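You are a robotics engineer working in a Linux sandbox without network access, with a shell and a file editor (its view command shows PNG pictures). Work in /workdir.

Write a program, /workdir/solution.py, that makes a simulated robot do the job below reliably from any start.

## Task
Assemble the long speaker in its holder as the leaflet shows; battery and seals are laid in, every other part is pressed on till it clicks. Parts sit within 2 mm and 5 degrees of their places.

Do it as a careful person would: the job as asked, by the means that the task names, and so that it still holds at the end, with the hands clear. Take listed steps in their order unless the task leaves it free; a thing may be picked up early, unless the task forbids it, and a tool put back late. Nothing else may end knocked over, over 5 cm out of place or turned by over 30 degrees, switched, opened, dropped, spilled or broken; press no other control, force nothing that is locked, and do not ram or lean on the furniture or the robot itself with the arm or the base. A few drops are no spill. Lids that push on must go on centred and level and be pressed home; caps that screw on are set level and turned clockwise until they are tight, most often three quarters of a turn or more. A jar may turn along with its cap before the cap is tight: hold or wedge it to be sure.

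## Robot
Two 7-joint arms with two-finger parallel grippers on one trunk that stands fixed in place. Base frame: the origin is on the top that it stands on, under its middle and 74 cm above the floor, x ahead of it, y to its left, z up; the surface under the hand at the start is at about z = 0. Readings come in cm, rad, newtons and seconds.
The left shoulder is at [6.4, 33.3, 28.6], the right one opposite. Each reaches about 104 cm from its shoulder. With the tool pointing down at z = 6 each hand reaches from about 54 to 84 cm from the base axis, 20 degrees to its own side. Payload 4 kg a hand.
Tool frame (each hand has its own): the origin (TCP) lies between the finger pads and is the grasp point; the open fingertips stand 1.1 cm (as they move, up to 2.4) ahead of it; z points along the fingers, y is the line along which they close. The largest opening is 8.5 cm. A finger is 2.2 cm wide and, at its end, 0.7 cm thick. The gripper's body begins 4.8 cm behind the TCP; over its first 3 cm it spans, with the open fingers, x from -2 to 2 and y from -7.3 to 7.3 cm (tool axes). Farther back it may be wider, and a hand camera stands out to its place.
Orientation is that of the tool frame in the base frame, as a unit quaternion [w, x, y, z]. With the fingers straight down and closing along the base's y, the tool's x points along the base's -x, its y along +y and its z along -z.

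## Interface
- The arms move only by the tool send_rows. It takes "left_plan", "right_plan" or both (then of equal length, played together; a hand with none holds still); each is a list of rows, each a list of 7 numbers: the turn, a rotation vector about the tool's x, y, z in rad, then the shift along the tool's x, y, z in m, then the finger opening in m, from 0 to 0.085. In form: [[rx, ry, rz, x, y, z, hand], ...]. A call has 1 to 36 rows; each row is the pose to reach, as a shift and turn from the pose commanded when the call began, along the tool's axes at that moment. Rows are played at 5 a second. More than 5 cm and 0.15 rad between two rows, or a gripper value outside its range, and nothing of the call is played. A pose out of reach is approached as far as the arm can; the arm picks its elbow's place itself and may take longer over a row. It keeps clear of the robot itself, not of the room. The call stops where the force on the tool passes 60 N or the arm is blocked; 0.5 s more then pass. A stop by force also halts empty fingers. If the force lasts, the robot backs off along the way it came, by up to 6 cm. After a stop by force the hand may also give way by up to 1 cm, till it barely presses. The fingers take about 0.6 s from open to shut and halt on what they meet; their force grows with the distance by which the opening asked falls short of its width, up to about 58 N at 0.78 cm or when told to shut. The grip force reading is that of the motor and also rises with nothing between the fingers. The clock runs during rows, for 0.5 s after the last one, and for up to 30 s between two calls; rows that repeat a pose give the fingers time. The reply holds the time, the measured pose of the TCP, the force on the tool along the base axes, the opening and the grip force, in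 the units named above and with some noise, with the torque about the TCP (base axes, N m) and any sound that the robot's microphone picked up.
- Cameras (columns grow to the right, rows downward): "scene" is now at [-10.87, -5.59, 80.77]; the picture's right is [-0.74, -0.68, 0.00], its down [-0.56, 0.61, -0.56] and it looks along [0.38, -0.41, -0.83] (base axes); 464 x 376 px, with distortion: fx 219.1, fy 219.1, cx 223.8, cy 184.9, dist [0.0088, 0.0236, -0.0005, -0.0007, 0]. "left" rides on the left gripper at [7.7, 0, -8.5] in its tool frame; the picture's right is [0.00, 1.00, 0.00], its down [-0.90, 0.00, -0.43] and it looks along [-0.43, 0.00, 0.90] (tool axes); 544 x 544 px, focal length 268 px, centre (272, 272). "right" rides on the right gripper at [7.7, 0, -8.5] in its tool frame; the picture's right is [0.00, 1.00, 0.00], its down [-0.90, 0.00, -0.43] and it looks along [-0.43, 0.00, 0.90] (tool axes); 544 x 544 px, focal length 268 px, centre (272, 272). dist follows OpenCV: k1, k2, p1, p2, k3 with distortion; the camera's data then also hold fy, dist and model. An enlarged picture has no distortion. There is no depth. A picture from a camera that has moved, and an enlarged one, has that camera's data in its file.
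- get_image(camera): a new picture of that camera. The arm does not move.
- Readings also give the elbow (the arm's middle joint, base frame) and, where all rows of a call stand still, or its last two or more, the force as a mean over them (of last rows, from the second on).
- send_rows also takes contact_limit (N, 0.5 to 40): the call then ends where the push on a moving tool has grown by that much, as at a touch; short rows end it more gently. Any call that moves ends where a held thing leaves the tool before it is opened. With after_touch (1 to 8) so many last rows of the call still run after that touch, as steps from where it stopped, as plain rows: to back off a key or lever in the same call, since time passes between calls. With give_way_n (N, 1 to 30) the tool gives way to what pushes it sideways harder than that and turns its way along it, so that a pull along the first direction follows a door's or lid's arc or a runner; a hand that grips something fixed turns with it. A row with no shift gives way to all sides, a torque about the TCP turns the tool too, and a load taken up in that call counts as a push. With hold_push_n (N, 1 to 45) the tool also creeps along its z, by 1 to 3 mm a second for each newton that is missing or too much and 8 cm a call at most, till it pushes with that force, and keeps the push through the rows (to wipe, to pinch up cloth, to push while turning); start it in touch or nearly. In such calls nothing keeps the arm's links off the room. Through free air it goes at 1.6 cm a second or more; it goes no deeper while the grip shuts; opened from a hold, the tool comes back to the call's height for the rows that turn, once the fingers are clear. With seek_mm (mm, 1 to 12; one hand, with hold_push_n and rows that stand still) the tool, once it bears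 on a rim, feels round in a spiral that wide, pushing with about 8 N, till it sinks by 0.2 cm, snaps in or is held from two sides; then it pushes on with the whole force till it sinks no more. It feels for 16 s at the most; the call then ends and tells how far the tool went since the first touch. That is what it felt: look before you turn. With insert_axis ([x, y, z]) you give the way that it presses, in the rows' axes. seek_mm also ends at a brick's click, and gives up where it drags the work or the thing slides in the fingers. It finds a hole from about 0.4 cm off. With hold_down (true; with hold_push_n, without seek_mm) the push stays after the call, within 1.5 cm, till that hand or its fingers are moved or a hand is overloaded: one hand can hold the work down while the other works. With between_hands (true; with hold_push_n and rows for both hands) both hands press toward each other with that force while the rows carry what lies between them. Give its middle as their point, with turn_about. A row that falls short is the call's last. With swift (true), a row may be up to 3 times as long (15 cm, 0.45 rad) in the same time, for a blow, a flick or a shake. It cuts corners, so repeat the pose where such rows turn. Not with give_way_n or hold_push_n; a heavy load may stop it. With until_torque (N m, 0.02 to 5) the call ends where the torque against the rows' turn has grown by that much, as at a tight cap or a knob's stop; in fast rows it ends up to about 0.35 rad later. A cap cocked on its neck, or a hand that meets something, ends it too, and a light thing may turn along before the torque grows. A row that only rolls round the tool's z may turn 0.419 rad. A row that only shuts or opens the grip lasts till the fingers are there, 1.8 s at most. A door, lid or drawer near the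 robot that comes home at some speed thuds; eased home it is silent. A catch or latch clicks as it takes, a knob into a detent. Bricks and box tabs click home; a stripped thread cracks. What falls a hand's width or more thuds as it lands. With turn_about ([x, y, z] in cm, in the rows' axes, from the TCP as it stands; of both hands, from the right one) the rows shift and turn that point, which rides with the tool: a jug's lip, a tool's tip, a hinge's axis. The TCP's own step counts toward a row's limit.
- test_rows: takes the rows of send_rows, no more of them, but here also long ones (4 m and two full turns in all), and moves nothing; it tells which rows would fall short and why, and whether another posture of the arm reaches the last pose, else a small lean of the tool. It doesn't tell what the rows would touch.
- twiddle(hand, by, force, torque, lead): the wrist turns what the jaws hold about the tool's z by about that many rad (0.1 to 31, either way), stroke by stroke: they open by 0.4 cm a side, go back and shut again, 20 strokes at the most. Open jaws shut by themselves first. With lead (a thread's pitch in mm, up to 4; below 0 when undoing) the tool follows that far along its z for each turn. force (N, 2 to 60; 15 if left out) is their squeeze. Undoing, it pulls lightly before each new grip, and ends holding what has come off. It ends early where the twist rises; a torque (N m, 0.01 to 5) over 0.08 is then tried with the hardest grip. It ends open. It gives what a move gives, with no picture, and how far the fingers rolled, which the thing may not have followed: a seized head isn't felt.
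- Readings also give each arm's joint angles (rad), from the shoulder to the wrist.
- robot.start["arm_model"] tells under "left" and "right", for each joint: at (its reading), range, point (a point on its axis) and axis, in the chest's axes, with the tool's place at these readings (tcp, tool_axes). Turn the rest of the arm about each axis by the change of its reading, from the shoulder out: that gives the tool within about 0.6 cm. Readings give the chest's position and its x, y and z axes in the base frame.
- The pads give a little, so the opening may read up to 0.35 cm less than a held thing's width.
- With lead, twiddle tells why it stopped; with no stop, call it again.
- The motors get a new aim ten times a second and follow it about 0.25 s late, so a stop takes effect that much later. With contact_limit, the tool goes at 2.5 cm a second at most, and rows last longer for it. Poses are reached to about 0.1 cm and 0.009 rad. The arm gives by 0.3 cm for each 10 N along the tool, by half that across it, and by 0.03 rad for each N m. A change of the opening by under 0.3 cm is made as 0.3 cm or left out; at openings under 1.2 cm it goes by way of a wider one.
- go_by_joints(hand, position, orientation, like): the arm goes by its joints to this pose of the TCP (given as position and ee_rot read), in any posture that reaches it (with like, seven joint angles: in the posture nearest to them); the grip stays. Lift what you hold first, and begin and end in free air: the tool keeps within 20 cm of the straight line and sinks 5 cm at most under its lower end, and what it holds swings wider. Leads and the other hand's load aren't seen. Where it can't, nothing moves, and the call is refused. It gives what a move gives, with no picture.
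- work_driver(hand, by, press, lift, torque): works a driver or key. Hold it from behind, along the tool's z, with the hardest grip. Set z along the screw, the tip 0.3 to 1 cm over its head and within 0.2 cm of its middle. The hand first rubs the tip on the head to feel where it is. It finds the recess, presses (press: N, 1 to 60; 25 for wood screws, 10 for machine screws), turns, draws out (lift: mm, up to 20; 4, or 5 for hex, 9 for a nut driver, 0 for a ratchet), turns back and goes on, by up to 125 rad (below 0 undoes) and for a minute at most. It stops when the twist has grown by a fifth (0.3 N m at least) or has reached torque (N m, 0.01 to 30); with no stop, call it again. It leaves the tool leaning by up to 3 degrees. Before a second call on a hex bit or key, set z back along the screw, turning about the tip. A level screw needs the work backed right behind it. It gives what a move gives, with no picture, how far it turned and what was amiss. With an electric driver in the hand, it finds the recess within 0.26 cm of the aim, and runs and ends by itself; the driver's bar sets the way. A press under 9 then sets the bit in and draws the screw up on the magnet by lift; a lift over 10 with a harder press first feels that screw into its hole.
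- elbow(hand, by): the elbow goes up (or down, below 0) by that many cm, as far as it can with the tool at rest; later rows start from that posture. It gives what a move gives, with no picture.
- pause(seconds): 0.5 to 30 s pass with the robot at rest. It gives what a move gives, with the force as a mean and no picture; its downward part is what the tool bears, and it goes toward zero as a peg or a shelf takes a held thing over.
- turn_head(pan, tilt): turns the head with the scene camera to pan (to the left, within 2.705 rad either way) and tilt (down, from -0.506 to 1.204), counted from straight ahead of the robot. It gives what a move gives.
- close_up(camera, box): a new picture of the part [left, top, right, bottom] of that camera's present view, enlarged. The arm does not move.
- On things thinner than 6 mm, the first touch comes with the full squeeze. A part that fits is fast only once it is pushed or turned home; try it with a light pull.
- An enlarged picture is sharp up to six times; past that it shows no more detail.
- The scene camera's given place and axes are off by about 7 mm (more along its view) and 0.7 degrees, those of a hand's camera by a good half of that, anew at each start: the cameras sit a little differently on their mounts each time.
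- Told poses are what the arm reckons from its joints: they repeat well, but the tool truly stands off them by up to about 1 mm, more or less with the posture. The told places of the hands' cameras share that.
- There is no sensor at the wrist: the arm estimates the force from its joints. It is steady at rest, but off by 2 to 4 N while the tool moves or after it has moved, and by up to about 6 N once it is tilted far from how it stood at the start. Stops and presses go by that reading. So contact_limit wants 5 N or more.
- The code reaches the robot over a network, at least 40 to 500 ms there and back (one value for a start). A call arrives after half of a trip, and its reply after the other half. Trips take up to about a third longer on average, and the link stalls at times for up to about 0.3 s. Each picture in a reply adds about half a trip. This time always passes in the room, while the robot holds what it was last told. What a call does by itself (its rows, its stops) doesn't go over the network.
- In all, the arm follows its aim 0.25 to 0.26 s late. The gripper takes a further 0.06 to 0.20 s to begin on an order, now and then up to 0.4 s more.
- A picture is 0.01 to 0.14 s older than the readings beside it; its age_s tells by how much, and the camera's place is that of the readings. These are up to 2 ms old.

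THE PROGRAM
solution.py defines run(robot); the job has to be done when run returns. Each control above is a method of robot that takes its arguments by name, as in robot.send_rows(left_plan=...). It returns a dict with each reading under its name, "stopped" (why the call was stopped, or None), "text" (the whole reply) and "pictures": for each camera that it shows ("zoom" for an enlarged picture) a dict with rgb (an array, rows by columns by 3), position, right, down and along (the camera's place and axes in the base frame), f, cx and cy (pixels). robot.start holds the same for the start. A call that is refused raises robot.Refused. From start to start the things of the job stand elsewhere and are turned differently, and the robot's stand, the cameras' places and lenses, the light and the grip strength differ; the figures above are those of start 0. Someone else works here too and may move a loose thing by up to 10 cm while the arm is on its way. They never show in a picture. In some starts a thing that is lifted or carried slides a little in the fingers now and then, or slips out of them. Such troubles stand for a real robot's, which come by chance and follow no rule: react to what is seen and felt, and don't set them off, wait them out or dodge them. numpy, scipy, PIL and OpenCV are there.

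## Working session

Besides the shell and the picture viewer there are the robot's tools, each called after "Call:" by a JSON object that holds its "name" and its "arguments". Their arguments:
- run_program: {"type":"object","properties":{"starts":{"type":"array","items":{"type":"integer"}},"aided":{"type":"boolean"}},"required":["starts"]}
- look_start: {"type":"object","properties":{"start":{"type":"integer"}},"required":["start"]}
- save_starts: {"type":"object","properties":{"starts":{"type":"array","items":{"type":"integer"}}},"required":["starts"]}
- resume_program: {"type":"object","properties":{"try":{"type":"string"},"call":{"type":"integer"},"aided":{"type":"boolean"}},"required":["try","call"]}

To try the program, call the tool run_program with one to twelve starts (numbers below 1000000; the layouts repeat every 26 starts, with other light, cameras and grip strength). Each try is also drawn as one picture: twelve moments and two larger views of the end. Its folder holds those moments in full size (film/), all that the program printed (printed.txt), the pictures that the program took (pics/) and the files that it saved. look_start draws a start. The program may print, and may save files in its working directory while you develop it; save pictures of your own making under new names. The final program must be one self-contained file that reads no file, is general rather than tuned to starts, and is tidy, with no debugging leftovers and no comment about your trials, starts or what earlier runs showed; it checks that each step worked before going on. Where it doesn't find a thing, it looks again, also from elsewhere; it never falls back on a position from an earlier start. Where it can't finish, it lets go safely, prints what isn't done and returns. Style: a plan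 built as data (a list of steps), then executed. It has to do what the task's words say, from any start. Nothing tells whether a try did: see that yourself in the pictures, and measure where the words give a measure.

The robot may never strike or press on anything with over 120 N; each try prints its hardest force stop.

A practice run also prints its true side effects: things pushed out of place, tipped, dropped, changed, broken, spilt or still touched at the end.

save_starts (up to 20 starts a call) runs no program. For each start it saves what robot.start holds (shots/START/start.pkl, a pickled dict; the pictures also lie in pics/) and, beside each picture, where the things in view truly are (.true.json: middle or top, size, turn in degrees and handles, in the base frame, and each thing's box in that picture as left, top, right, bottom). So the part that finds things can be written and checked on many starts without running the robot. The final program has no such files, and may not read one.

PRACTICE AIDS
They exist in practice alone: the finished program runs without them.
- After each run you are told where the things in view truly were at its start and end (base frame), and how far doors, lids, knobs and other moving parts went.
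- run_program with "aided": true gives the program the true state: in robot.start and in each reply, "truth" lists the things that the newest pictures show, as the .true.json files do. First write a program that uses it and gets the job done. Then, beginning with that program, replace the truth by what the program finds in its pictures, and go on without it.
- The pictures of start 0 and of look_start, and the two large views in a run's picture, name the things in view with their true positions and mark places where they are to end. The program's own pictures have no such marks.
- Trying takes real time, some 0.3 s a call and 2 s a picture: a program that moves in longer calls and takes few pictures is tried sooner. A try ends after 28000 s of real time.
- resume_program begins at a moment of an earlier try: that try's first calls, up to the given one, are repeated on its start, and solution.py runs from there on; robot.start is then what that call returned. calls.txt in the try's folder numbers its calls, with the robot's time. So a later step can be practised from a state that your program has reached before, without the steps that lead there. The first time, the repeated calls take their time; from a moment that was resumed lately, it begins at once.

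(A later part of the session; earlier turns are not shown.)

```bash
cd /workdir && cat src/a_geom.py src/b_models.py
```

```text
"""Assembles the long speaker in its holder, step by step as the leaflet shows.

Lengths are in cm and angles in rad unless a name says otherwise. A pose is a 4 x 4 matrix.
"""
from dataclasses import dataclass, field, replace
from functools import cache
from itertools import product, takewhile

import cv2
import numpy as np
from scipy.spatial.transform import Rotation


# ---------------------------------------------------------------- poses

def turn(axis, angle):
    cos, sin = np.cos(angle), np.sin(angle)
    if axis == "y":
        return np.array([[cos, 0, sin], [0, 1, 0], [-sin, 0, cos]])
    return np.array([[cos, -sin, 0], [sin, cos, 0], [0, 0, 1]])


def pose(position=(0, 0, 0), axes=None):
    result = np.eye(4)
    result[:3, 3] = position
    if axes is not None:
        result[:3, :3] = axes
    return result


def flat_pose(x, y, z, yaw):
    return pose((x, y, z), turn("z", yaw))


def nudge(step):
    """The pose for a step (x, y, z, rotation vector)."""
    return pose(step[:3], Rotation.from_rotvec(step[3:]).as_matrix())


def step_of(frame):
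    return np.r_[frame[:3, 3], Rotation.from_matrix(frame[:3, :3]).as_rotvec()]


def inverse(frame):
    return pose(-frame[:3, :3].T @ frame[:3, 3], frame[:3, :3].T)


def carry(frame, points):
    return np.asarray(points, float) @ frame[:3, :3].T + frame[:3, 3]


def shifted(frame, by):
    return pose(frame[:3, 3] + by, frame[:3, :3])


def at_height(frame, height):
    return pose((*frame[:2, 3], height), frame[:3, :3])


def yaw_of(frame):
    return np.arctan2(frame[1, 0], frame[0, 0])


def unit(vectors):
    return vectors / np.maximum(np.linalg.norm(vectors, axis=-1, keepdims=True), 1e-9)


# ---------------------------------------------------------------- shapes

UP = np.array([0.0, 0.0, 1.0])


@dataclass(frozen=True)
class Block:
    """An upright prism over a rectangle with round corners; holes are blocks taken out of it."""
    x: float
    y: float
    length: float
    width: float
    foot: float
    top: float
    corner: float = 0.0
    bevel: float = 0.0
    holes: tuple = ()
    edges: str = "top foot side"
    colour: str = ""

    def moved(self, x, y, z):
        return replace(self, x=self.x + x, y=self.y + y, foot=self.foot + z, top=self.top + z,
                       holes=tuple(hole.moved(x, y, z) for hole in self.holes))

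    def outside(self, points):
        """How far points lie outside the outline, seen from above."""
        a = np.abs(points[..., 0] - self.x) - self.length / 2 + self.corner
        b = np.abs(points[..., 1] - self.y) - self.width / 2 + self.corner
        return np.hypot(np.maximum(a, 0), np.maximum(b, 0)) + np.minimum(np.maximum(a, b), 0) - self.corner

    def distance(self, points):
        side = self.outside(points)
        for hole in self.holes:
            side = np.maximum(side, -hole.outside(points))
        level = np.maximum(self.foot - points[..., 2], points[..., 2] - self.top)
        return np.hypot(np.maximum(side, 0), np.maximum(level, 0)) + np.minimum(np.maximum(side, level), 0)

    def hides(self, eye, points, grow=-0.02):
        """Which of the points the block hides from the eye."""
        low = np.array([self.x - self.length / 2, self.y - self.width / 2, self.foot]) - grow
        high = np.array([self.x + self.length / 2, self.y + self.width / 2, self.top]) + grow
        rays = eye - points + 1e-9
        a, b = (low - points) / rays, (high - points) / rays
        enter = np.maximum(np.minimum(a, b).max(1), 0.004)
        leave = np.minimum(np.maximum(a, b).min(1), 1.0)
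        hidden = enter < leave
        along = enter[hidden, None] + (leave - enter)[hidden, None] * np.linspace(0.01, 0.99, 7)
        inner = points[hidden, None] + along[..., None] * rays[hidden, None]
        solid = self.outside(inner) < grow
        for hole in self.holes:
            solid &= hole.outside(inner) > -grow
        hidden[hidden] = solid.any(1)
        return hidden

    def outline(self, spacing):
        """Points round the outline, with their outward normals."""
        half = np.array([self.length, self.width]) / 2 - self.corner
        corners = half * np.array([[1, 1], [-1, 1], [-1, -1], [1, -1]])
        points, angles = [], []
        for k in range(4):
            start, end = corners[k - 1], corners[k]
            for t in spread(np.linalg.norm(end - start), spacing):
                points.append(start + (end - start) * t)
                angles.append(k * np.pi / 2)
            for t in spread(self.corner * np.pi / 2, spacing):
                points.append(end)
                angles.append((k + t) * np.pi / 2)
        normals = np.c_[np.cos(angles), np.sin(angles), np.zeros(len(angles))]
        return np.c_[np.reshape(points, (-1, 2)) + (self.x, self.y), normals[:, 2]] + self.corner * normals, normals

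    def edge_samples(self, spacing, sign=1):
        """Rows of (core point, one face's normal, the other's, radius) along the block's edges."""
        points, normals = self.outline(spacing)
        normals = normals * sign
        rows = []
        for name, level, face in (("top", self.top, UP), ("foot", self.foot, -UP)):
            if name in self.edges:
                core = points + level * UP - self.bevel * (normals + face)
                rows.append(np.c_[core, normals, np.tile(np.r_[face, self.bevel], (len(core), 1))])
        if "side" in self.edges and sign > 0:
            radius, height = max(self.corner, self.bevel), self.top - self.foot - 2 * self.bevel
            for a, b in ((1, 1), (-1, 1), (-1, -1), (1, -1)):
                x, y = self.x + a * (self.length / 2 - radius), self.y + b * (self.width / 2 - radius)
                for t in spread(height, spacing):
                    rows.append([[x, y, self.foot + self.bevel + t * height, a, 0, 0, 0, b, 0, radius]])
        rows += [hole.edge_samples(spacing, -1) for hole in self.holes]
        return np.vstack(rows) if rows else np.zeros((0, 10))


def spread(length, spacing):
    count = int(length / spacing + 0.4321)
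    return (np.arange(count) + 0.5) / max(count, 1)


def rod(x, y, diameter, foot, top, **rest):
    return Block(x, y, diameter, diameter, foot, top, diameter / 2, **rest)


class Shape:
    """A body made of blocks."""

    def __init__(self, spacing, *blocks):
        self.blocks = blocks
        self.samples = np.vstack([block.edge_samples(spacing) for block in blocks])
        self.low = np.min([(b.x - b.length / 2, b.y - b.width / 2, b.foot) for b in blocks], axis=0)
        self.high = np.max([(b.x + b.length / 2, b.y + b.width / 2, b.top) for b in blocks], axis=0)
        self.middle = (self.low + self.high) / 2
        self.corners = np.stack(np.meshgrid(*zip(self.low, self.high)), axis=-1).reshape(-1, 3)
        self.radius = np.linalg.norm(self.high - self.low) / 2

    def distance(self, points):
        return np.min([block.distance(points) for block in self.blocks], axis=0)

    def hides(self, eye, points, grow=-0.02):
        return np.any([block.hides(eye, points, grow) for block in self.blocks], axis=0)

    def edges_seen(self, eye):
        """Points and directions of the edges that an eye (in the shape's frame) sees."""
        core, first, second = self.samples[:, :3], self.samples[:, 3:6], self.samples[:, 6:9]
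        radius = self.samples[:, 9]
        sight, along, middle = unit(eye - core), np.cross(first, second), unit(first + second)
        faces = ((first * sight).sum(1) > 0).astype(int) + ((second * sight).sum(1) > 0)
        grazing = unit(np.cross(along, sight))
        grazing *= np.sign((grazing * middle).sum(1, keepdims=True))
        points = core + radius[:, None] * np.where(faces[:, None] == 1, grazing, middle)
        keep = (faces == 1) | (faces == 2) & (radius < 0.13)
        keep[keep] = ~self.hides(eye, points[keep] + 0.02 * sight[keep], -0.02 - self.blocks[0].bevel / 3)
        return points[keep], along[keep]


# ---------------------------------------------------------------- the speaker and its parts

BOTH = (1, -1)
ALONG, ACROSS = 0.0, np.pi / 2


@dataclass(frozen=True)
class Grip:
    """Where the fingers take a part: at x, closing in a direction, on faces between two heights.

    They let go by opening by the slack and sliding along x. A grip that cannot seat the part only moves it.
    """
    x: float
    direction: float
    width: float
    low: float
    high: float
    slack: float = 0.5
    squeeze: float = 0.4
    slide: float = 0.0
    drop: float = 0.0
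    seats: bool = True


def tips(x, opening, height, *directions):
    """Ways to set the fingertips on top of a part."""
    return tuple(Grip(x, direction, opening, height, height + 0.05, slack=0) for direction in directions)


@dataclass(frozen=True, eq=False)
class Kind:
    """A kind of part; it looks the same in so many turns about its upright axis. One with presses clicks home."""
    name: str
    shape: Shape
    turns: int
    grips: tuple
    presses: tuple = ()


ROUND = 24

SHELL = Shape(
    0.12,
    Block(0, 0, 19, 5.6, 0.8, 4.8, 0.5, edges="top", colour="grey",
          holes=(Block(0, 0, 18.4, 5, 1.2, 4.8, 0.2, edges="top"),)),
    Block(0, 0, 19, 5.6, 0.8, 1.2, 0.5, edges="", colour="grey"),
    *(Block(x, 0, 0.25, 1.6, 1.2, 1.9, edges="top") for x in (-8.375, -1.625)),
    *(Block(x, 1.3 * side, 0.8, 0.3, 1.2, 1.9, edges="top") for x in (-7.2, -3.6) for side in BOTH),
    *(rod(x, 1.7 * side, 0.8, 1.2, 1.8, edges="top") for x in (1.2, 6.4, 8.4) for side in BOTH))

HOLDER = Shape(
    0.2,
    Block(0, 0, 23.6, 9.6, 0, 0.8, edges="top"),
    *(Block(6.5 * end, 3.41 * side, 2.95, 1.15, 0.8, 2.6, bevel=0.15, colour="blue") for end in BOTH for side in BOTH),
    *(Block(10.11 * end, 0, 1.15, 2.95, 0.8, 2.6, bevel=0.15, colour="blue") for end in BOTH))

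BATTERY = Kind("battery", Shape(
    0.08,
    Block(0, 0, 6.4, 2.2, 0, 1.6, 0.3, 0.3, colour="amber"),
    Block(0, 0, 4.8, 1.6, 1.5, 1.61, edges="", colour="blue")),
    2, (Grip(2.75, ACROSS, 2.2, 0.8, 1.6, slack=0.1, slide=1.9),
        Grip(0, ACROSS, 2.2, 0.3, 1.4, seats=False), Grip(0, ALONG, 6.4, 0.3, 1.4, seats=False)))

CLIP = Kind("clip", Shape(
    0.05,
    Block(0, 0, 1.4, 2.9, 1.0, 1.3, bevel=0.06, edges="top side", colour="white"),
    *(Block(0, 1.3 * side, 1.4, 0.3, 0, 1.0, edges="foot side") for side in BOTH)),
    2, (Grip(0, ALONG, 1.4, 0.93, 1.3), Grip(0, ACROSS, 2.9, 0.93, 1.3, seats=False)),
    tips(0, 0, 1.3, ALONG, ACROSS))

BOARD = Kind("board", Shape(
    0.08,
    Block(0, 0, 8.2, 4.4, 0, 0.16, colour="green",
          holes=(rod(-3.6, -1.7, 0.47, 0, 0.16, edges="top"), rod(1.6, 1.7, 0.47, 0, 0.16, edges="top"))),
    Block(-2.7, 0, 1.8, 0.8, 0.16, 0.56, colour="black"),
    *(Block(0.2 + 0.3525 * fin, 0, 0.19, 1.6, 0.16, 1.56, edges="top") for fin in range(-2, 3)),
    *(Block(2.8, y, 1.2, 1.2, 0.16, 0.86, edges="top") for y in (1.1, -1.5)),
    rod(2.8, 1.1, 0.6, 0.86, 4.35, bevel=0.12, edges="top side"),
    rod(2.8, -1.5, 0.6, 0.86, 4.15, bevel=0.12, edges="top side", colour="black"),
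    *(rod(x, y, 0.56, 0.16, 0.86, edges="top") for x, y in ((-1.2, 1.6), (-0.4, 1.7), (0.4, -1.7)))),
    1, (Grip(0.2, ACROSS, 1.6, 0.96, 1.56, slack=0.4), Grip(0.2, ALONG, 1.6, 0.96, 1.56, slack=0.4)),
    tips(0.2, 0, 1.56, ALONG, ACROSS))

MODULE = Kind("module", Shape(
    0.05,
    Block(0, 0, 2.4, 1.4, 0.4, 0.6, edges="top side", colour="red"),
    *(Block(0, 0.575 * side, 2.4, 0.25, 0, 0.4, edges="foot side") for side in BOTH),
    Block(0, 0, 1.6, 1.15, 0.6, 1.0, edges="top side")),
    2, (Grip(0, ACROSS, 1.4, 0.12, 0.6), Grip(0, ALONG, 2.4, 0.12, 0.6, seats=False)),
    tips(0, 0, 1.0, ALONG, ACROSS))

BAFFLE = Kind("baffle", Shape(
    0.1,
    Block(0, 0, 19, 5.6, 0.6, 1.0, 0.5, colour="black",
          holes=(*(rod(x, 0, 3.3, 0.6, 1.0, edges="foot") for x in (-6.6, 2.8)), rod(-1.9, 0, 2.85, 0.6, 1.0),
                 *(rod(7.6, y, 0.78, 0.6, 1.0) for y in (1.1, -1.5)))),
    *(rod(x, 0, 3.6, 1.0, 1.35, edges="top", holes=(rod(x, 0, 3.3, 1.0, 1.35, edges="top"),)) for x in (-6.6, 2.8)),
    *(rod(x, 2.3 * side, 0.32, 1.0, 1.7, edges="") for x in (-9, 5.2) for side in BOTH),
    *(Block(0, 2.325 * side, 17, 0.25, 0, 0.6, edges="") for side in BOTH)),
    1, (Grip(0.3, ACROSS, 5.6, 0.6, 1.0, slack=0.8), *(Grip(5 * end, ACROSS, 5.6, 0.3, 1.0, seats=False) for end in BOTH)),
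    tips(0.3, 3.8, 1.0, ACROSS))

SEAL = Kind("seal", Shape(
    0.06,
    rod(0, 0, 4.4, 0, 0.4, colour="orange", holes=(rod(0, 0, 3.7, 0, 0.4),))),
    ROUND, (Grip(1.88, ALONG, 0.65, 0.16, 0.4, slack=0.7, squeeze=0.65, drop=0.2),))

DRIVER = Kind("driver", Shape(
    0.06,
    rod(0, 0, 4.4, 1.87, 2.37, colour="black"),
    rod(0, 0, 3.22, 2.37, 2.4, edges="top", holes=(rod(0, 0, 2.5, 2.36, 2.38, edges="top"),)),
    rod(0, 0, 1.0, 2.37, 2.45, edges="", colour="amber"),
    rod(0, 0, 3.2, 1.55, 1.87, edges=""),
    rod(0, 0, 2.2, 0, 1.55, edges="")),
    ROUND, (Grip(0, ALONG, 4.4, 1.9, 2.37),), tips(0, 3.3, 2.37, ALONG))

DISC = Kind("bass disc", Shape(
    0.06,
    rod(0, 0, 3.6, 0.5, 0.9, colour="black"),
    rod(0, 0, 2.2, 0.9, 1.6, bevel=0.08, edges="top side", colour="grey"),
    rod(0, 0, 2.75, 0, 0.5, edges="")),
    ROUND, (Grip(0, ALONG, 2.2, 1.0, 1.55),), tips(0, 0, 1.6, ALONG))

BUTTON = Kind("button", Shape(0.04, rod(0, 0, 1.4, 0, 1.1, bevel=0.08, colour="orange")),
              ROUND, (Grip(0, ALONG, 1.4, 0.25, 1.05),), tips(0, 0, 1.1, ALONG))

KNOB = Kind("knob", Shape(0.05, rod(0, 0, 1.97, 0, 1.5, bevel=0.1, colour="black")),
            ROUND, (Grip(0, ALONG, 2.0, 0.4, 1.45),), tips(0, 0, 1.5, ALONG))

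GRILLE = Kind("grille", Shape(
    0.1,
    Block(0, 0, 15.2, 5.6, 0, 1.6, 0.5, colour="grey", holes=(Block(0, 0, 14.36, 4.76, 1.5, 1.6, edges="top"),)),
    Block(0, 0, 14.36, 4.76, 1.3, 1.5, edges="", colour="black")),
    2, (Grip(0, ACROSS, 5.6, 0.4, 1.6, slack=0.8), Grip(5.8, ACROSS, 5.6, 0.3, 1.6, seats=False)),
    tips(0, 4.4, 1.6, ACROSS))


# ---------------------------------------------------------------- the gripper

WIDE_OPEN = 8.5
DOWN = np.diag([-1.0, 1.0, -1.0])
MOUNT = pose((7.7, 0, -8.44), Rotation.from_euler("zy", (np.pi / 2, -0.4459)).as_matrix())


def tip_ahead(opening):
    """How far the fingertips stand ahead of the tool's origin."""
    return np.sqrt(33.05 - (opening / 2 - 0.57) ** 2) - 3.3


@cache
def gripper_shape(opening):
    """What the gripper hides from its own camera."""
    half, tip = opening / 2, tip_ahead(opening)
    fingers = [Block(0, side * (half + inner + thick / 2), wide, thick, tip - foot, tip - top, edges="")
               for side in BOTH
               for wide, inner, thick, top, foot in ((2.2, 0, 0.7, 0, 3.8), (1.5, 0.7, 0.7, 0.6, 3.8),
                                                     (2.8, 0.1, 3.4, 3.7, 6.5), (4.0, -0.3, 4.5, 5.5, 9.0))]
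    return Shape(1.0, *fingers, Block(0, 0, 2.4, 8, -12, -4.8, edges=""), rod(0, 0, 7.6, -12, -7.2, edges=""))


@cache
def gripper_balls(opening):
    """Balls (x, y, z, radius) in the tool's frame that cover the hand and keep it clear of things."""
    half, tip = opening / 2, tip_ahead(opening)
    pads = [(x, y, back, 0) for x in np.linspace(-1.1, 1.1, 5) for y in (0.12, 0.72) for back in (0, 0.5, 1.2, 2.0, 3.0)]
    carriers = [(x, 1.33, back, 0) for x in (-0.75, 0, 0.75) for back in (1.0, 1.7, 2.4, 3.1, 3.7)]
    knuckles = [(x, y, back, radius) for x in (-0.5, 0.5)
                for y, back, radius in ((1.2, 4.7, 0.9), (2.3, 5.3, 1.1), (2.0, 7.0, 1.8), (1.5, 9.0, 2.0))]
    fingers = [(x, side * (half + y), tip - back, radius) for x, y, back, radius in pads + carriers + knuckles
               for side in BOTH]
    body = [(0, 0, -7.3, 2.6), (0, 4.6, -9.5, 2.6), (0, -4.6, -9.5, 2.6), (8.2, 0, -9.8, 3.6), (5, 0, -12.5, 3.0),
            *((0, 0, -z, 4.8) for z in (12, 16, 20, 24, 28, 31))]
    return np.array(fingers + body)


class FingerEdges:
    """Edges of the wide open gripper that its own camera sees."""
    LINES = (((1.1, 4.88, -2.5), (1.1, 4.88, 0.4)), ((1.1, 4.39, -2.5), (1.1, 4.39, 0.4)),
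             ((-1.1, 4.25, -2.4), (-1.1, 4.25, 0.4)), ((1.1, 4.45, -2.62), (1.1, 4.8, -2.62)),
             ((0.95, 4.4, 0.94), (0.95, 4.8, 0.94)), ((1.13, 0.85, -4.87), (1.13, 1.4, -4.87)),
             ((1.13, 0.1, -5.045), (1.13, 0.7, -4.895)))

    def __init__(self):
        ends = np.array([np.multiply(line, (1, side, 1)) for line in self.LINES for side in BOTH])
        share = np.linspace(0, 1, 16)[:, None, None]
        self.points = (ends[:, 0] * (1 - share) + ends[:, 1] * share).reshape(-1, 3)
        self.directions = np.tile(unit(ends[:, 1] - ends[:, 0]), (len(share), 1))

    def edges_seen(self, eye):
        return self.points, self.directions
```

```bash
cd /workdir && cat src/c_vision.py src/d_arms.py
```

```text
# ---------------------------------------------------------------- fitting shapes to pictures

def camera_pose(picture):
    left, _, right = np.linalg.svd(np.c_[picture["right"], picture["down"], picture["along"]])
    return pose(picture["position"], left @ right)


class View:
    """A picture with its camera's pose, and the (shape, frame) pairs that may hide things in it."""

    def __init__(self, picture, camera, hiders=()):
        self.rgb, self.camera, self.hiders = picture["rgb"], camera, list(hiders)
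        self.eye, self.size = camera[:3, 3], np.array(self.rgb.shape[1::-1])
        self.focal, self.centre = picture["f"], np.array([picture["cx"], picture["cy"]]) - 0.5
        self.tone = np.log(cv2.GaussianBlur(self.rgb.astype(np.float32), (0, 0), 0.8) + 20)

    def depth(self, points):
        return np.maximum((points - self.eye) @ self.camera[:3, 2], 1e-3)

    def project(self, points):
        return self.centre + self.focal * ((points - self.eye) @ self.camera[:3, :2]) / self.depth(points)[..., None]

    def shows(self, points):
        pixels = self.project(points)
        seen = ((pixels > 4) & (pixels < self.size - 5)).all(1)
        for shape, frame in self.hiders:
            back = inverse(frame)
            seen[seen] = ~shape.hides(carry(back, self.eye), carry(back, points[seen]), 0.06)
        return seen

    def edges(self, shape, frame):
        """The shape's visible edge points, their pixels and the edges' normals in the picture."""
        points, directions = shape.edges_seen(carry(inverse(frame), self.eye))
        points, directions = carry(frame, points), directions @ frame[:3, :3].T
        seen = self.shows(points)
        points, pixels = points[seen], self.project(points[seen])
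        tangents = unit(self.project(points + 1e-3 * directions[seen]) - pixels)
        return points, pixels, tangents[:, ::-1] * (-1, 1)

    def nearest_edges(self, pixels, normals, reach):
        """For each pixel, the way along its normal to the likeliest edge, and that edge's weight."""
        span = int(3 * reach) + 3
        steps = np.arange(-span, span + 0.1, 0.5)
        line = pixels[:, None] + steps[:, None] * normals[:, None]
        aside = normals[:, None, ::-1] * (-1, 1)
        profile = np.mean([sample(self.tone, line + k * aside) for k in range(-2, 3)], axis=0)
        slope, steps = np.linalg.norm(profile[:, 4:] - profile[:, :-4], axis=2) / 2, steps[3:-3]
        before, here, after = slope[:, :-2], slope[:, 1:-1], slope[:, 2:]
        weight = (here >= before) * (here > after) * (here > 0.012) * here / (here + 0.06)
        weight = weight * np.exp(-steps ** 2 / (2 * reach ** 2))
        best = np.arange(len(pixels)), weight.argmax(1)
        bend = np.minimum(before[best] - 2 * here[best] + after[best], -1e-9)
        return steps[best[1]] + 0.5 * np.clip(0.5 * (before[best] - after[best]) / bend, -1, 1), weight[best]


def sample(image, pixels):
    return cv2.remap(image, pixels.astype(np.float32), None, cv2.INTER_LINEAR, borderMode=cv2.BORDER_REPLICATE)


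@dataclass
class Fit:
    frame: np.ndarray
    match: float


def fit(views, shape, frame, leeway, pivot=None, reach=0.15):
    """Moves the frame till the shape's edges lie on those in the views.

    The leeway tells how far it is likely to move along and about the pivot's axes.
    """
    pivot = frame if pivot is None else pivot
    held, stiffness = inverse(pivot) @ frame, np.diag(1 / np.maximum(leeway, 1e-5) ** 2)
    step, match = np.zeros(6), 0.0
    for width in np.geomspace(reach, 0.02, 5).tolist() + [0.02]:
        now = pivot @ nudge(step)
        rows = np.vstack([edge_rows(view, shape, now @ held, now, width) for view in views])
        if len(rows) < 12:
            return Fit(frame, 0.0)
        slopes, gaps, scales, weights = rows[:, :6], rows[:, 6], rows[:, 7], rows[:, 8]
        change = np.zeros(6)
        for _ in range(4):
            trust = weights / (1 + ((gaps - slopes @ change) / scales) ** 2) * 40 / len(rows) / (scales / 2) ** 2
            change = np.linalg.solve((slopes.T * trust) @ slopes + stiffness, (slopes.T * trust) @ gaps - stiffness @ step)
        step, match = step + change, weights.mean()
    return Fit(pivot @ nudge(step) @ held, match)


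def edge_rows(view, shape, frame, pivot, width):
    """For each edge point: its slopes by a step of the pivot, its gap, the gap's scale and a weight."""
    points, pixels, normals = view.edges(shape, frame)
    if len(points) < 3:
        return np.zeros((0, 9))
    pixel_size = view.depth(points) / view.focal
    reach = max(width / np.median(pixel_size), 1.0)
    gaps, weights = view.nearest_edges(pixels, normals, reach)
    outward = ((pixels - view.centre) * normals).sum(1) / view.focal
    slopes = np.c_[normals, -outward] @ view.camera[:3, :3].T @ pivot[:3, :3]
    return np.c_[slopes, np.cross(carry(inverse(pivot), points), slopes), gaps * pixel_size, reach * pixel_size, weights]


# ---------------------------------------------------------------- the arms

UPPER_ARM, FOREARM, WRIST_TO_TOOL = 42.08, 31.43, 30.95
SHOULDER = {"left": np.array([6.0, 33.0, 28.58]), "right": np.array([6.0, -33.0, 28.58])}
JOINT_SIGNS = {"left": np.array([-1, 1, 1, 1, 1, 1, 1]), "right": np.array([1, 1, -1, 1, -1, 1, -1])}
JOINT_LOW = np.array([-2.6, -0.25, 0, 0.3, -2.0, 0.2, -np.pi])
JOINT_HIGH = np.array([2.6, 1.6, 0, 2.5, 2.0, 1.95, np.pi])
HALF_TURN = np.diag([-1.0, -1.0, 1.0])
GIVE = np.array([0.015, 0.015, 0.03])


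class Trouble(Exception):
    """A step did not go as it should."""


def joints_for(side, tool):
    """The joint angles for a tool pose, with the elbow up, or None where it is too far."""
    wrist = tool[:3, 3] - WRIST_TO_TOOL * tool[:3, 2] - SHOULDER[side]
    bend = (wrist @ wrist - UPPER_ARM ** 2 - FOREARM ** 2) / (2 * UPPER_ARM * FOREARM)
    if abs(bend) > 1:
        return None
    elbow, swing = np.arccos(bend), np.arctan2(wrist[1], wrist[0])
    lift = np.arctan2(np.hypot(*wrist[:2]), wrist[2]) - np.arctan2(FOREARM * np.sin(elbow), UPPER_ARM + FOREARM * bend)
    rest = (turn("z", swing) @ turn("y", lift + elbow)).T @ tool[:3, :3] @ HALF_TURN
    return np.array([swing, lift, 0, elbow, np.arctan2(rest[1, 2], rest[0, 2]), np.arccos(np.clip(rest[2, 2], -1, 1)),
                     np.arctan2(rest[2, 1], -rest[2, 0])])


def tool_at(side, joints):
    swing, lift, _, elbow = joints[:4]
    upper, fore = turn("z", swing) @ turn("y", lift), turn("z", swing) @ turn("y", lift + elbow)
    axes = fore @ turn("z", joints[4]) @ turn("y", joints[5]) @ turn("z", joints[6]) @ HALF_TURN
    return pose(SHOULDER[side] + UPPER_ARM * upper[:, 2] + FOREARM * fore[:, 2] + WRIST_TO_TOOL * axes[:, 2], axes)


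def arm_balls(side, joints):
    """Balls that cover the upper arm and the forearm."""
    swing = turn("z", joints[0])
    elbow = SHOULDER[side] + UPPER_ARM * swing @ turn("y", joints[1])[:, 2]
    wrist = elbow + FOREARM * swing @ turn("y", joints[1] + joints[3])[:, 2]
    centres = np.vstack([np.linspace(SHOULDER[side], elbow, 6)[2:], np.linspace(elbow, wrist, 5)[1:]])
    return np.c_[centres, np.full(len(centres), 6.0)]


def reaches(side, tool, count=7):
    joints = joints_for(side, tool)
    return joints is not None and ((JOINT_LOW <= joints) & (joints <= JOINT_HIGH))[:count].all()


def between(start, end, stride, swing=0.12):
    """Poses along the straight way from start to end, the end among them."""
    step = step_of(inverse(start) @ end)
    count = int(max(np.linalg.norm(step[:3]) / stride, np.linalg.norm(step[3:]) / swing)) + 1
    return [start @ nudge(step * (k + 1) / count) for k in range(count)]


class Hand:
    """One arm with its gripper and camera."""

    def __init__(self, robot, side):
        self.robot, self.side = robot, side
        self.mount_error, self.offset = None, np.zeros(3)
        self.opening, self.clicks = WIDE_OPEN, 0
        self.read(robot.start)
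        self.aim = self.reading

    @property
    def pose(self):
        return shifted(self.reading, self.offset)

    def read(self, reply):
        axes = Rotation.from_quat(np.roll(reply[self.side + "_ee_rot"], -1)).as_matrix()
        self.reading = pose(reply[self.side + "_position"], axes)
        self.force = np.array(reply[self.side + "_wrist_force"])
        self.width = reply[self.side + "_width"]
        self.joints = reply[self.side + "_joint angles"] * JOINT_SIGNS[self.side]
        self.squeeze = reply[self.side + "_grip_force"]
        self.clicks += "snap" in (reply.get("heard") or "")
        self.reply = reply

    def play(self, poses, loaded=False, **options):
        """Sends the tool through the poses in one call; tells why it was stopped, if it was."""
        goals = [shifted(goal, -self.offset) for goal in poses]
        steps = [step_of(inverse(self.aim) @ goal) for goal in goals]
        rows = [[*step[3:].tolist(), *(step[:3] / 100).tolist(), self.opening / 100] for step in steps]
        self.read(self.robot.send_rows(**{self.side + "_plan": rows}, **options))
        lag = self.reading[:3, 3] - goals[-1][:3, 3]
        if loaded and not self.reply["stopped"]:
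            self.aim = goals[-1]
        elif self.reply["stopped"] or np.linalg.norm(lag) > 0.4:
            self.aim = shifted(self.reading, -GIVE * self.force)
        elif np.linalg.norm(self.force) < 5:
            self.aim = shifted(pose(goals[-1][:3, 3], self.reading[:3, :3]), 0.35 * lag)
        else:
            self.aim = goals[-1]
        return self.reply["stopped"]

    def follow(self, waypoints, stride=3.0, **options):
        """Sends the tool along straight lines; a repeated waypoint is a rest."""
        poses = [shifted(self.aim, self.offset)]
        for waypoint in waypoints:
            poses += between(poses[-1], waypoint, stride)
        for first in range(1, len(poses), 22):
            stopped = self.play(poses[first:first + 22], **options)
            if stopped:
                return stopped
        return None

    def go(self, *waypoints, stride=3.0, **options):
        """A move that has to arrive."""
        stopped = self.follow([*waypoints, waypoints[-1]], stride, **options)
        if stopped or np.linalg.norm(self.pose[:3, 3] - waypoints[-1][:3, 3]) > 0.6:
            raise Trouble(f"the {self.side} hand did not arrive: {stopped or 'it fell short'}")

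    def swing_to(self, goal):
        """Goes by the joints, which also puts the elbow up; tells whether that was possible."""
        orientation = np.roll(Rotation.from_matrix(goal[:3, :3]).as_quat(), 1)
        like = joints_for(self.side, goal) * JOINT_SIGNS[self.side]
        try:
            self.read(self.robot.go_by_joints(hand=self.side, position=goal[:3, 3].tolist(),
                                              orientation=orientation.tolist(), like=like.tolist()))
        except self.robot.Refused:
            return False
        arrived = not self.reply["stopped"] and np.linalg.norm(self.reading[:3, 3] - goal[:3, 3]) < 0.3
        self.aim = pose(goal[:3, 3], self.reading[:3, :3]) if arrived else self.reading
        return arrived

    def rise(self, height, stride=1.5):
        self.go(shifted(self.pose, height * UP), stride=stride)

    def press(self, force, depth):
        """Presses straight down till a click, the force or the depth is reached, and lets up again."""
        start, rest, clicks = self.pose, self.force.clip(-2, 2), self.clicks
        lead, give = np.zeros(3), 0.035
        for _ in range(8):
            missing = force * UP + rest - self.force
            if self.clicks > clicks or missing[2] < 3 or start[2, 3] - self.pose[2, 3] > depth:
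                break
            lead -= missing.clip(-14, 14) * (0.015, 0.015, 0.9 * give)
            if self.play([shifted(start, lead)] * 2, loaded=True):
                break
            give = np.clip((self.pose[2, 3] - start[2, 3] - lead[2]) / max(self.force[2] - rest[2], 3), 0.03, 0.1)
            note_press(self, start)
        self.play([at_height(start, self.pose[2, 3] + 0.05)] * 2)

    def set_opening(self, opening):
        self.opening = float(np.clip(opening, 0, WIDE_OPEN))
        self.play([shifted(self.aim, self.offset)] * 2)

    def picture(self, box=None):
        if box is None:
            return self.robot.get_image(camera=self.side)["pictures"][self.side]
        return self.robot.close_up(camera=self.side, box=[float(edge) for edge in box])["pictures"]["zoom"]

    def box_round(self, points):
        """The square part of the camera's view that holds the points."""
        seen = carry(inverse(self.pose @ MOUNT @ self.mount_error), points)
        pixels = np.clip(272 + 267.9 * seen[:, :2] / np.maximum(seen[:, 2:], 1), 0, 544)
        half = np.clip(np.ptp(pixels, axis=0).max() / 2 + 8, 46, 272)
        middle = np.clip((pixels.min(0) + pixels.max(0)) / 2, half, 544 - half)
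        return np.r_[middle - half, middle + half]

    def look(self, points=None):
        """A view of the points, or the camera's whole view."""
        picture = self.picture(None if points is None else self.box_round(points))
        camera = camera_pose(picture)
        tool = camera @ inverse(MOUNT)
        self.offset = tool[:3, 3] - self.reading[:3, 3]
        return View(picture, camera @ self.mount_error, [(gripper_shape(round(self.width, 1)), tool)])

    def calibrate(self):
        """Finds how the camera really sits, from the edges of the open fingers."""
        boxes = ((40, 270, 230, 460), (314, 270, 504, 460), (182, 364, 362, 544))
        views = [View(self.picture(box), MOUNT) for box in boxes]
        guesses = [pose(MOUNT[:3, :3] @ (x, y, z)) for x in (-0.5, 0, 0.5) for y in (-0.5, 0, 0.5) for z in (-0.6, 0, 0.6)]
        fits = [fit(views, FingerEdges(), guess, [0.5] * 3 + [0.006] * 3, MOUNT, 0.3) for guess in guesses]
        best = max(fits, key=lambda found: found.match)
        if best.match < 0.5:
            raise Trouble(f"the {self.side} camera does not see its fingers well")
        self.mount_error = inverse(best.frame @ MOUNT) @ MOUNT
```

```bash
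cd /workdir && cat src/e_room.py src/g_job.py
```

```text
# ---------------------------------------------------------------- keeping clear of things

TRUNK = Shape(50.0, *(rod(x, y, 12.2, 0, 33) for x, y, _ in SHOULDER.values()), rod(0, 0, 11.8, 0, 8),
              Block(-2, 0, 19.4, 6.4, 6.5, 11.5), Block(-1.5, 0, 7, 4, 11, 35), Block(-6, 0, 10, 4, 35, 65),
              Block(-10, 0, 22, 22, 65, 95))
IDLE_ARM = Shape(50.0, rod(0, 0, 14.8, 22, 76))
# The walls, the shelf and the neighbouring job, in the holder's frame.
SURROUNDINGS = Shape(50.0, Block(81.5, 0, 40, 200, 0, 200), Block(0, 64.5, 300, 40, 0, 200), Block(58, -77, 80, 80, 0, 200),
                     Block(-39.7, 7.5, 20, 28, 0, 5), Block(-31.2, 7.5, 1.5, 21, 0, 14.8), Block(-85, 10, 80, 40, 0, 12),
                     Block(-80, 34, 90, 22, 0, 33))
LEAFLET = Shape(0.6, Block(0, 0, 42, 32.8, -0.6, 0, edges="top"))
LEAFLET_SLANT = np.arctan2(26.5, 19.3)


def leaflet_frame(foot):
    """The leaflet's pose from that of the middle of its lower edge."""
    slant = Rotation.from_euler("x", LEAFLET_SLANT).as_matrix()
    return foot @ pose(slant @ (0, 16.4, 0), slant)


def clearance(balls, things):
    """The least distance from the balls (x, y, z, radius) to any of the (shape, frame) pairs, up to 3 cm."""
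    least = 3.0
    for shape, frame in things:
        centres = carry(inverse(frame), balls[:, :3])
        near = np.maximum(shape.low - centres, centres - shape.high).max(1) < balls[:, 3] + least
        if near.any():
            least = min(least, (shape.distance(centres[near]) - balls[near, 3]).min())
    return least


def placed(frame, balls):
    return np.c_[carry(frame, balls[:, :3]), balls[:, 3]]


def room_for(side, tool, balls, things):
    """The clearance of the hand's balls and of its arm at a tool pose."""
    idle = IDLE_ARM, pose(SHOULDER[side] * (1, -1, 0))
    return clearance(np.vstack([placed(tool, balls), arm_balls(side, joints_for(side, tool))]), [idle, *things])


def balls_of(shape):
    """Points all over a shape's bounding box, as balls."""
    axes = [np.linspace(low, high, int((high - low) / 1.5) + 2) for low, high in zip(shape.low, shape.high)]
    points = np.stack(np.meshgrid(*axes), axis=-1).reshape(-1, 3)
    return np.c_[points, np.zeros(len(points))]


def lowest_safe(side, tool, balls, things, floor, margin):
    """The tool pose moved up or down to the least height where it is clear of everything, if there is one."""
    hang = tool[2, 3] - (carry(tool, balls[:, :3])[:, 2] - balls[:, 3]).min()
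    for height in max(floor + hang, tool[2, 3]) + 0.6 * np.arange(17) ** 1.5:
        there = at_height(tool, height)
        if reaches(side, there, 6) and room_for(side, there, balls, things) > margin:
            return there
    return None


def courses(hand, goal):
    """Lists of tool poses from the hand to the goal: the straight one, then ever longer ones with a bend."""
    start, joints = hand.pose, joints_for(hand.side, goal) - joints_for(hand.side, hand.pose)
    wound = 2 * np.pi * round((hand.joints[6] - joints_for(hand.side, start)[6]) / (2 * np.pi))
    spin = joints[0] - joints[6] + wound
    spin += (yaw_of(goal) - yaw_of(start) - spin + np.pi) % (2 * np.pi) - np.pi
    tilt = step_of(inverse(start) @ pose(start[:3, 3], turn("z", -spin) @ goal[:3, :3]))
    height = min(start[2, 3], goal[2, 3]) - 8
    first, last = np.r_[start[:2, 3], 0], np.r_[goal[:2, 3], 1]
    strides = np.array([2, 2, 0.1 / max(abs(spin), np.linalg.norm(tilt), 0.01)])

    def through(*stops):
        marks = [a + (b - a) * share for a, b in zip(stops, stops[1:])
                 for share in np.linspace(0, 1, int(np.abs((b - a) / strides).max()) + 1, endpoint=False)]
        return [flat_pose(x, y, height, spin * share) @ pose(axes=start[:3, :3]) @ nudge(tilt * share)
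                for x, y, share in [*marks, last]]

    yield through(first, last)
    bends = [np.array([x, y]) for x in range(12, 53, 8) for y in range(-72, 73, 8)]
    bends.sort(key=lambda bend: np.linalg.norm(bend - first[:2]) ** 2 + np.linalg.norm(bend - last[:2]) ** 2)
    for bend in bends[:50]:
        yield through(first, np.r_[bend, 0.5], last)
        yield through(first, np.r_[bend, 0], np.r_[bend, 1], last)


def route(hand, goal, balls, things, floor):
    """Tool poses from over the hand to over the goal, each as low as is safe."""
    for margin, course in product((1.0, 0.1), courses(hand, goal)):
        way = list(takewhile(lambda tool: tool is not None,
                             (lowest_safe(hand.side, tool, balls, things, floor, margin) for tool in course)))
        if len(way) == len(course):
            return [at_height(tool, max(near[2, 3] for near in way[max(k - 2, 0):k + 3])) for k, tool in enumerate(way)]
    raise Trouble(f"there is no way for the {hand.side} hand")


# ---------------------------------------------------------------- choosing how to hold a part

LEANS = np.radians([0, 5, -5, 10, -10, 15, -15, 20, -20, 25, -25, 30, -30, 35, 40, 45, 50])
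HOVER = 4.5


@dataclass(frozen=True)
class Hold:
    """One way to hold a part: the hand, the grip, the camera's side and the lean about the closing line."""
    side: str
    grip: Grip
    flip: bool
    lean: float

    @property
    def tool(self):
        """The tool's pose in the part's frame."""
        return tool_on(self.grip, self.flip, self.lean)

    @property
    def cost(self):
        return (self.lean / (0.2 if self.lean > 0 else 0.15)) ** 2


@cache
def tool_on(grip, flip, lean):
    axes = turn("z", grip.direction + (np.pi / 2 if flip else -np.pi / 2)) @ DOWN @ turn("y", lean)
    x, back = np.meshgrid(np.linspace(-1.1, 1.1, 45), np.linspace(0, 2, 41))
    pad = np.c_[x.ravel(), np.zeros(x.size), tip_ahead(grip.width) - back.ravel()] @ axes.T
    height = grip.low - pad[:, 2].min()
    patch = pad[pad[:, 2] + height <= grip.high].mean(0)
    return pose((grip.x - patch[0], -patch[1], height), axes)


def holds_of(grips):
    return [Hold(side, grip, flip, lean) for lean in LEANS for side in SHOULDER for grip in grips
            for flip in (False, True) if not flip or grip.x]


def twins(kind, frame):
    """The frames in which the part looks as it does in this one."""
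    return [frame @ flat_pose(0, 0, 0, 2 * np.pi * k / kind.turns) for k in range(kind.turns)]


def strain(side, tool, opening, things, needed):
    """How awkward it is to bring the tool straight down to a pose; infinite where it cannot be done."""
    path = [shifted(tool, height * UP) for height in (0, HOVER + 2, 1.2, 3)]
    if not all(reaches(side, there) for there in path[:2]):
        return np.inf
    balls, room = gripper_balls(round(opening, 2)), 3.0
    for there in path:
        room = min(room, room_for(side, there, balls, things))
        if room < needed or (placed(there, balls) @ (0, 0, 1, -1)).min() < 0:
            return np.inf
    joints = joints_for(side, tool)
    return 2 * max(needed + 0.5 - room, 0) + 2 * max(abs(joints[6]) - 2, 0) ** 2 + 2 * max(0.7 - joints[3], 0)


def best_twin(hold, frames, opening, things, needed):
    """The strain and the frame of the handiest of a part's twin frames."""
    costs = [strain(hold.side, frame @ hold.tool, opening, things, needed) for frame in frames]
    return min(costs), frames[int(np.argmin(costs))]


# ---------------------------------------------------------------- the job

@dataclass(frozen=True)
class Step:
    """A part and its seat (x, y, z of its underside) in the shell's frame.

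    Once it is less than entry over the seat it is past every edge that could catch it.
    """
    name: str
    kind: Kind
    seat: tuple
    entry: float
    free_along: bool = False


PLAN = [
    Step("battery", BATTERY, (-5.0, 0, 1.2), 0.35),
    Step("battery clip", CLIP, (-3.6, 0, 1.9), 0.5, free_along=True),
    Step("board", BOARD, (4.8, 0, 1.8), 0.35),
    Step("module", MODULE, (2.1, 0, 1.96), 0.27, free_along=True),
    Step("baffle", BAFFLE, (0, 0, 4.23), 0.35),
    Step("first seal", SEAL, (-6.6, 0, 5.23), 0.18),
    Step("second seal", SEAL, (2.8, 0, 5.23), 0.18),
    Step("first driver", DRIVER, (-6.6, 0, 3.78), 0.45),
    Step("second driver", DRIVER, (2.8, 0, 3.78), 0.45),
    Step("bass disc", DISC, (-1.9, 0, 4.73), 0.3),
    Step("button", BUTTON, (7.6, -1.5, 5.25), 0.5),
    Step("knob", KNOB, (7.6, 1.1, 5.25), 0.5),
    Step("grille", GRILLE, (-1.9, 0, 5.23), 0.35),
]


@cache
def assembly(steps):
    """The shell with the parts of these steps in their seats."""
    return Shape(0.1, *SHELL.blocks, *(block.moved(*step.seat) for step in steps for block in step.kind.shape.blocks))


@dataclass(eq=False)
class Part:
    kind: Kind
    frame: np.ndarray


class Search:
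    """Tells where the way into a seat most likely is, given the places where the part caught."""

    def __init__(self, free_along):
        self.spots = np.stack(np.meshgrid(*[np.linspace(-0.4, 0.4, 81)] * 2), axis=-1).reshape(-1, 2)
        self.odds = np.exp(-(self.spots ** 2).sum(1) / (2 * 0.1 ** 2))
        self.window = np.array([np.inf if free_along else 0.055, 0.055])
        self.hops_left = 12 if free_along else 30

    def next_after(self, missed):
        self.hops_left -= 1
        if self.hops_left < 0:
            raise Trouble("it does not go in")
        self.odds *= 1 - 0.95 * np.exp(-(((self.spots - missed) / self.window) ** 4).sum(1))
        return self.spots[self.odds.argmax()]


REGRIP_COST = 5.0
APPROACH = 0.7
ON_TABLE = np.array([0.3, 0.3, 0.03, 0.003, 0.003, 0.1])


class Job:
    def __init__(self, robot):
        self.robot = robot
        self.hands = {side: Hand(robot, side) for side in SHOULDER}
        self.working = None
        self.base = None
        self.furniture = [(TRUNK, np.eye(4))]
        self.loose, self.done = [], ()

    def things(self, without=None):
        built = [] if self.base is None else [(assembly(self.done), self.base), (HOLDER, self.base)]
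        return self.furniture + built + [(part.kind.shape, part.frame) for part in self.loose if part is not without]

    # -- moving about

    def travel(self, hand, goal, part=None, held=None):
        """Takes the hand to the goal: an empty one by the joints, a full one along a low line."""
        balls = gripper_balls(round(hand.width, 1))
        if part is not None:
            balls = np.vstack([balls, placed(held, balls_of(part.kind.shape))])
        tallest = max([other.kind.shape.high[2] for other in self.loose if other is not part], default=1.0)
        way = route(hand, goal, balls, self.things(part), tallest + 0.8 if self.loose or self.done else 26)
        if part is None and np.abs(joints_for(hand.side, goal) - hand.joints).max() > 0.35:
            height = max(tool[2, 3] for tool in way) + 3
            ends = [at_height(tool, max(tool[2, 3], height)) for tool in (hand.pose, goal)]
            if all(reaches(hand.side, end, 6) for end in ends):
                if ends[0][2, 3] > hand.pose[2, 3]:
                    hand.go(ends[0])
                if hand.swing_to(ends[1]):
                    return hand.go(goal)
                way = route(hand, goal, balls, self.things(part), tallest + 0.8)
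        hand.go(way[0], *way, way[-1], goal)

    def park(self, hand):
        """Folds the arm up, turned away from the other one as far as the room allows."""
        outward = np.sign(SHOULDER[hand.side][1])
        for swing in outward * np.arange(1.3, -0.3, -0.15):
            tool = pose(SHOULDER[hand.side] + turn("z", swing) @ (27, 0, 10), turn("z", swing + np.pi) @ DOWN)
            if room_for(hand.side, tool, gripper_balls(WIDE_OPEN), self.things()) >= 3:
                return self.travel(hand, tool)

    def use(self, side):
        """The hand of that side, with the other one out of its way."""
        hand = self.hands[side]
        if self.working is not hand:
            self.park(self.hands["left" if side == "right" else "right"])
            self.working = hand
        if hand.mount_error is None:
            hand.calibrate()
        return hand

    # -- choosing holds

    def pick_strain(self, hold, part):
        return best_twin(hold, twins(part.kind, part.frame), hold.grip.width + APPROACH, self.things(part), 0.1)

    def seat_strain(self, hold, step):
        frames = twins(step.kind, self.base @ pose(step.seat + hold.grip.drop * UP))[:1 if hold.grip.slide else None]
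        return best_twin(hold, frames, hold.grip.width + hold.grip.slack, self.things(), -0.03)

    def ranked(self, grips, strain_of):
        """The feasible holds with their costs, the cheapest first."""
        costs = {hold: hold.cost + strain_of(hold)[0] + 0.5 * (self.working is not self.hands[hold.side])
                 for hold in holds_of(grips)}
        return {hold: costs[hold] for hold in sorted(costs, key=costs.get) if costs[hold] < np.inf}

    def free_spots(self, part):
        """Frames on the table where the part can lie with room round it, the nearest first."""
        reach = np.linalg.norm(part.kind.shape.high[:2])
        places = carry(self.base, [(x, y, 0) for x in range(-24, 41, 4) for y in range(-24, 21, 4)])
        places = [p for p in places if clearance(np.array([[*p, reach]]), self.things(part)) > 2.5]
        places.sort(key=lambda p: np.linalg.norm(p - part.frame[:3, 3]) + np.linalg.norm(p - self.base[:3, 3]))
        yaws = np.arange(0, 2 * np.pi / part.kind.turns, np.pi / 6)
        return [flat_pose(*place, yaw) for place in places for yaw in yaws]

    def choose(self, step):
        """The handiest part for the step, the hold to pick it with, and where to regrip it if that is better."""
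        seating = self.ranked([grip for grip in step.kind.grips if grip.seats], lambda hold: self.seat_strain(hold, step))
        ways = []
        for part in (part for part in self.loose if part.kind is step.kind and seating):
            picking = self.ranked(step.kind.grips, lambda hold: self.pick_strain(hold, part))
            ways += [(seating[hold] + picking[hold], part, hold, None) for hold in seating if hold in picking]
            pairs = [(picking[first] + 2 * seating[second] + REGRIP_COST, first, second)
                     for first in list(picking)[:3] for second in list(seating)[:2]]
            for cost, first, second in sorted(pairs, key=lambda pair: pair[0]):
                if all(cost < way[0] for way in ways):
                    ways += [(cost, part, first, spot) for spot in self.regrip_spot(part, first, second)]
        if not ways:
            raise Trouble("no hand can take it from where it lies into its seat")
        return min(ways, key=lambda way: way[0])

    def regrip_spot(self, part, first, second):
        """A list with one frame where one hold can lay the part down and the other take it up, if there is any."""
        for spot in self.free_spots(part):
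            frames, things = twins(part.kind, spot), self.things(part)
            cost, frame = best_twin(first, frames, first.grip.width + 1.0, things, 0.8)
            if cost < 1 and best_twin(second, frames, second.grip.width + 1.0, things, 0.8)[0] < 1:
                return [frame]
        return []

    # -- handling

    def take(self, part, hold):
        """Picks the part up; gives its pose in the tool's frame."""
        hand, shape, grip = self.use(hold.side), part.kind.shape, hold.grip
        part.frame = self.pick_strain(hold, part)[1]
        hand.opening = min(grip.width + 2.5, WIDE_OPEN)
        self.travel(hand, shifted(part.frame @ hold.tool, HOVER * UP))
        view = hand.look(carry(part.frame, shape.corners * 1.3))
        found = fit([view], shape, part.frame, ON_TABLE * (1, 1, 1, 1, 1, part.kind.turns != ROUND), reach=0.3)
        note("on table", view, shape, part.frame, found)
        if found.match < 0.35:
            raise Trouble("it is not where it was")
        part.frame = flat_pose(*found.frame[:2, 3], 0, yaw_of(found.frame))
        tool = part.frame @ hold.tool
        hand.opening = grip.width + APPROACH
        hand.go(shifted(tool, (shape.high[2] - grip.low + 0.5) * UP))
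        hand.go(tool, stride=0.4, contact_limit=10)
        hand.set_opening(grip.width - grip.squeeze)
        view = hand.look(carry(part.frame, shape.corners * 1.2))
        found = fit([view], shape, part.frame, (0.1, 0.1, 0.025, 0.005, 0.005, 0.02 * (part.kind.turns != ROUND)))
        note("gripped", view, shape, part.frame, found, hand)
        return inverse(hand.pose) @ found.frame

    def aim_at_seat(self, hand, step, hold, part, held):
        """Brings the held part over its seat; gives the tool pose that seats it, and the part's pose in the hand."""
        shape, seat = part.kind.shape, inverse(self.base) @ self.seat_strain(hold, step)[1]
        built = assembly(self.done)
        height = max(built.high[2] - step.seat[2], 0) + 1.2
        self.travel(hand, shifted(self.base @ seat, height * UP) @ inverse(held), part, held)
        view = hand.look(carry(hand.pose @ held, shape.corners * 1.2))
        leeway = (0.05, 0.03, 0.03, 0.01, 0.03, 0.02 * (step.kind.turns != ROUND))
        found = fit([view], shape, hand.pose @ held, leeway, hand.pose @ pose((0, 0, tip_ahead(hold.grip.width) - 0.3)))
        note("in hand", view, shape, hand.pose @ held, found, hand)
        if found.match < 0.3:
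            raise Trouble("it is not in the hand")
        held = inverse(hand.pose) @ found.frame
        view = hand.look(carry(self.base, SHELL.corners))
        view.hiders.append((shape, found.frame))
        shell = fit([view], built, self.base, (0.1, 0.1, 0.04, 0.002, 0.002, 0.004), self.base @ pose(step.seat))
        note("shell", view, built, self.base, shell)
        self.shell = shell.frame
        return shell.frame @ seat @ inverse(held), held

    def lay_down(self, hand, part, held, frame):
        """Puts the held part on the table."""
        goal = frame @ inverse(held)
        self.travel(hand, shifted(goal, 2.5 * UP), part, held)
        hand.go(shifted(goal, 0.7 * UP), stride=0.6)
        hand.follow([shifted(goal, -0.4 * UP)], 0.15, contact_limit=6)
        lying = hand.pose @ held
        part.frame = flat_pose(*lying[:2, 3], 0, yaw_of(lying))
        hand.set_opening(hand.width + 1.0)
        hand.rise(HOVER)

    def lower(self, hand, step, goal):
        """Lowers the held part to its seat, feeling for the way in where it catches; gives the height left."""
        search, hop = Search(step.free_along), np.zeros(3)
        hand.go(at_height(goal, hand.pose[2, 3]), stride=1)
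        hand.follow([shifted(goal, 2.2 * UP)], 0.8, contact_limit=8)
        while True:
            hand.follow([shifted(goal, hop - 0.25 * UP)], 0.15, contact_limit=6)
            caught = hand.pose[2, 3] - goal[2, 3]
            note_touch("touch", hand, goal)
            if caught < step.entry:
                return caught
            while hand.pose[2, 3] - goal[2, 3] > caught - 0.15:
                missed = hand.pose[:3, 3] - goal[:3, 3]
                hand.aim = shifted(hand.aim, 0.6 * (missed - hop) * (1, 1, 0))
                over = shifted(goal, missed * (1, 1, 0) + (caught + 0.15) * UP)
                hop = self.base[:3, :2] @ search.next_after(missed @ self.base[:3, :2])
                aside = shifted(goal, hop + (caught + 0.15) * UP)
                hand.play([over, over, aside, aside, *[shifted(aside, -0.45 * UP)] * 2], loaded=True)
                note_touch(f"hop {hop[:2].round(2)}", hand, goal)

    def ring_on(self, hand, goal):
        """Lowers a ring till a finger meets the collar, and circles so that it slips over it."""
        hand.go(at_height(goal, hand.pose[2, 3]), stride=1)
        hand.go(shifted(goal, 0.4 * UP), stride=0.4)
        hand.go(shifted(goal, 0.4 * UP))
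        note_touch("over", hand, goal); snap(hand,'over')
        hand.follow([shifted(goal, -0.2 * UP)], 0.1, contact_limit=5)
        note_touch("touch", hand, goal); snap(hand,'touch')
        centre = at_height(goal, hand.pose[2, 3] + 0.03)
        circling = [shifted(centre, turn("z", 0.7 * k) @ (0.03 + 0.006 * k, 0, 0)) for k in range(20)]
        hand.play([*circling, centre, centre])
        note_touch("circled", hand, goal); snap(hand,'circled')

    def let_go(self, hand, grip):
        hand.set_opening(grip.width + grip.slack + 0.1 * (grip.slide > 0))
        if grip.slide:
            hand.follow([shifted(hand.pose, self.base[:3, 0] * grip.slide)], 0.25)
            hand.set_opening(grip.width - 0.6)

    def press_home(self, step, shell):
        """Presses the part with the fingertips."""
        seat, things = twins(step.kind, shell @ pose(step.seat)), self.things()
        choices = self.ranked(step.kind.presses, lambda hold: best_twin(hold, seat, hold.grip.width, things, 0.05))
        hold = next(iter(choices))
        hand, tool = self.use(hold.side), best_twin(hold, seat, hold.grip.width, things, 0.05)[1] @ hold.tool
        hand.opening = hold.grip.width
        self.travel(hand, shifted(tool, HOVER * UP))
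        hand.go(shifted(tool, 1.2 * UP), stride=1, contact_limit=10)
        hand.follow([shifted(tool, -0.3 * UP)], 0.15, contact_limit=6)
        note_touch("tips", hand, tool)
        hand.press(52, 0.8)
        note_touch("pressed", hand, tool)
        hand.follow([shifted(hand.pose, 1.0 * UP)], 0.5)
        hand.rise(HOVER - 1)
```

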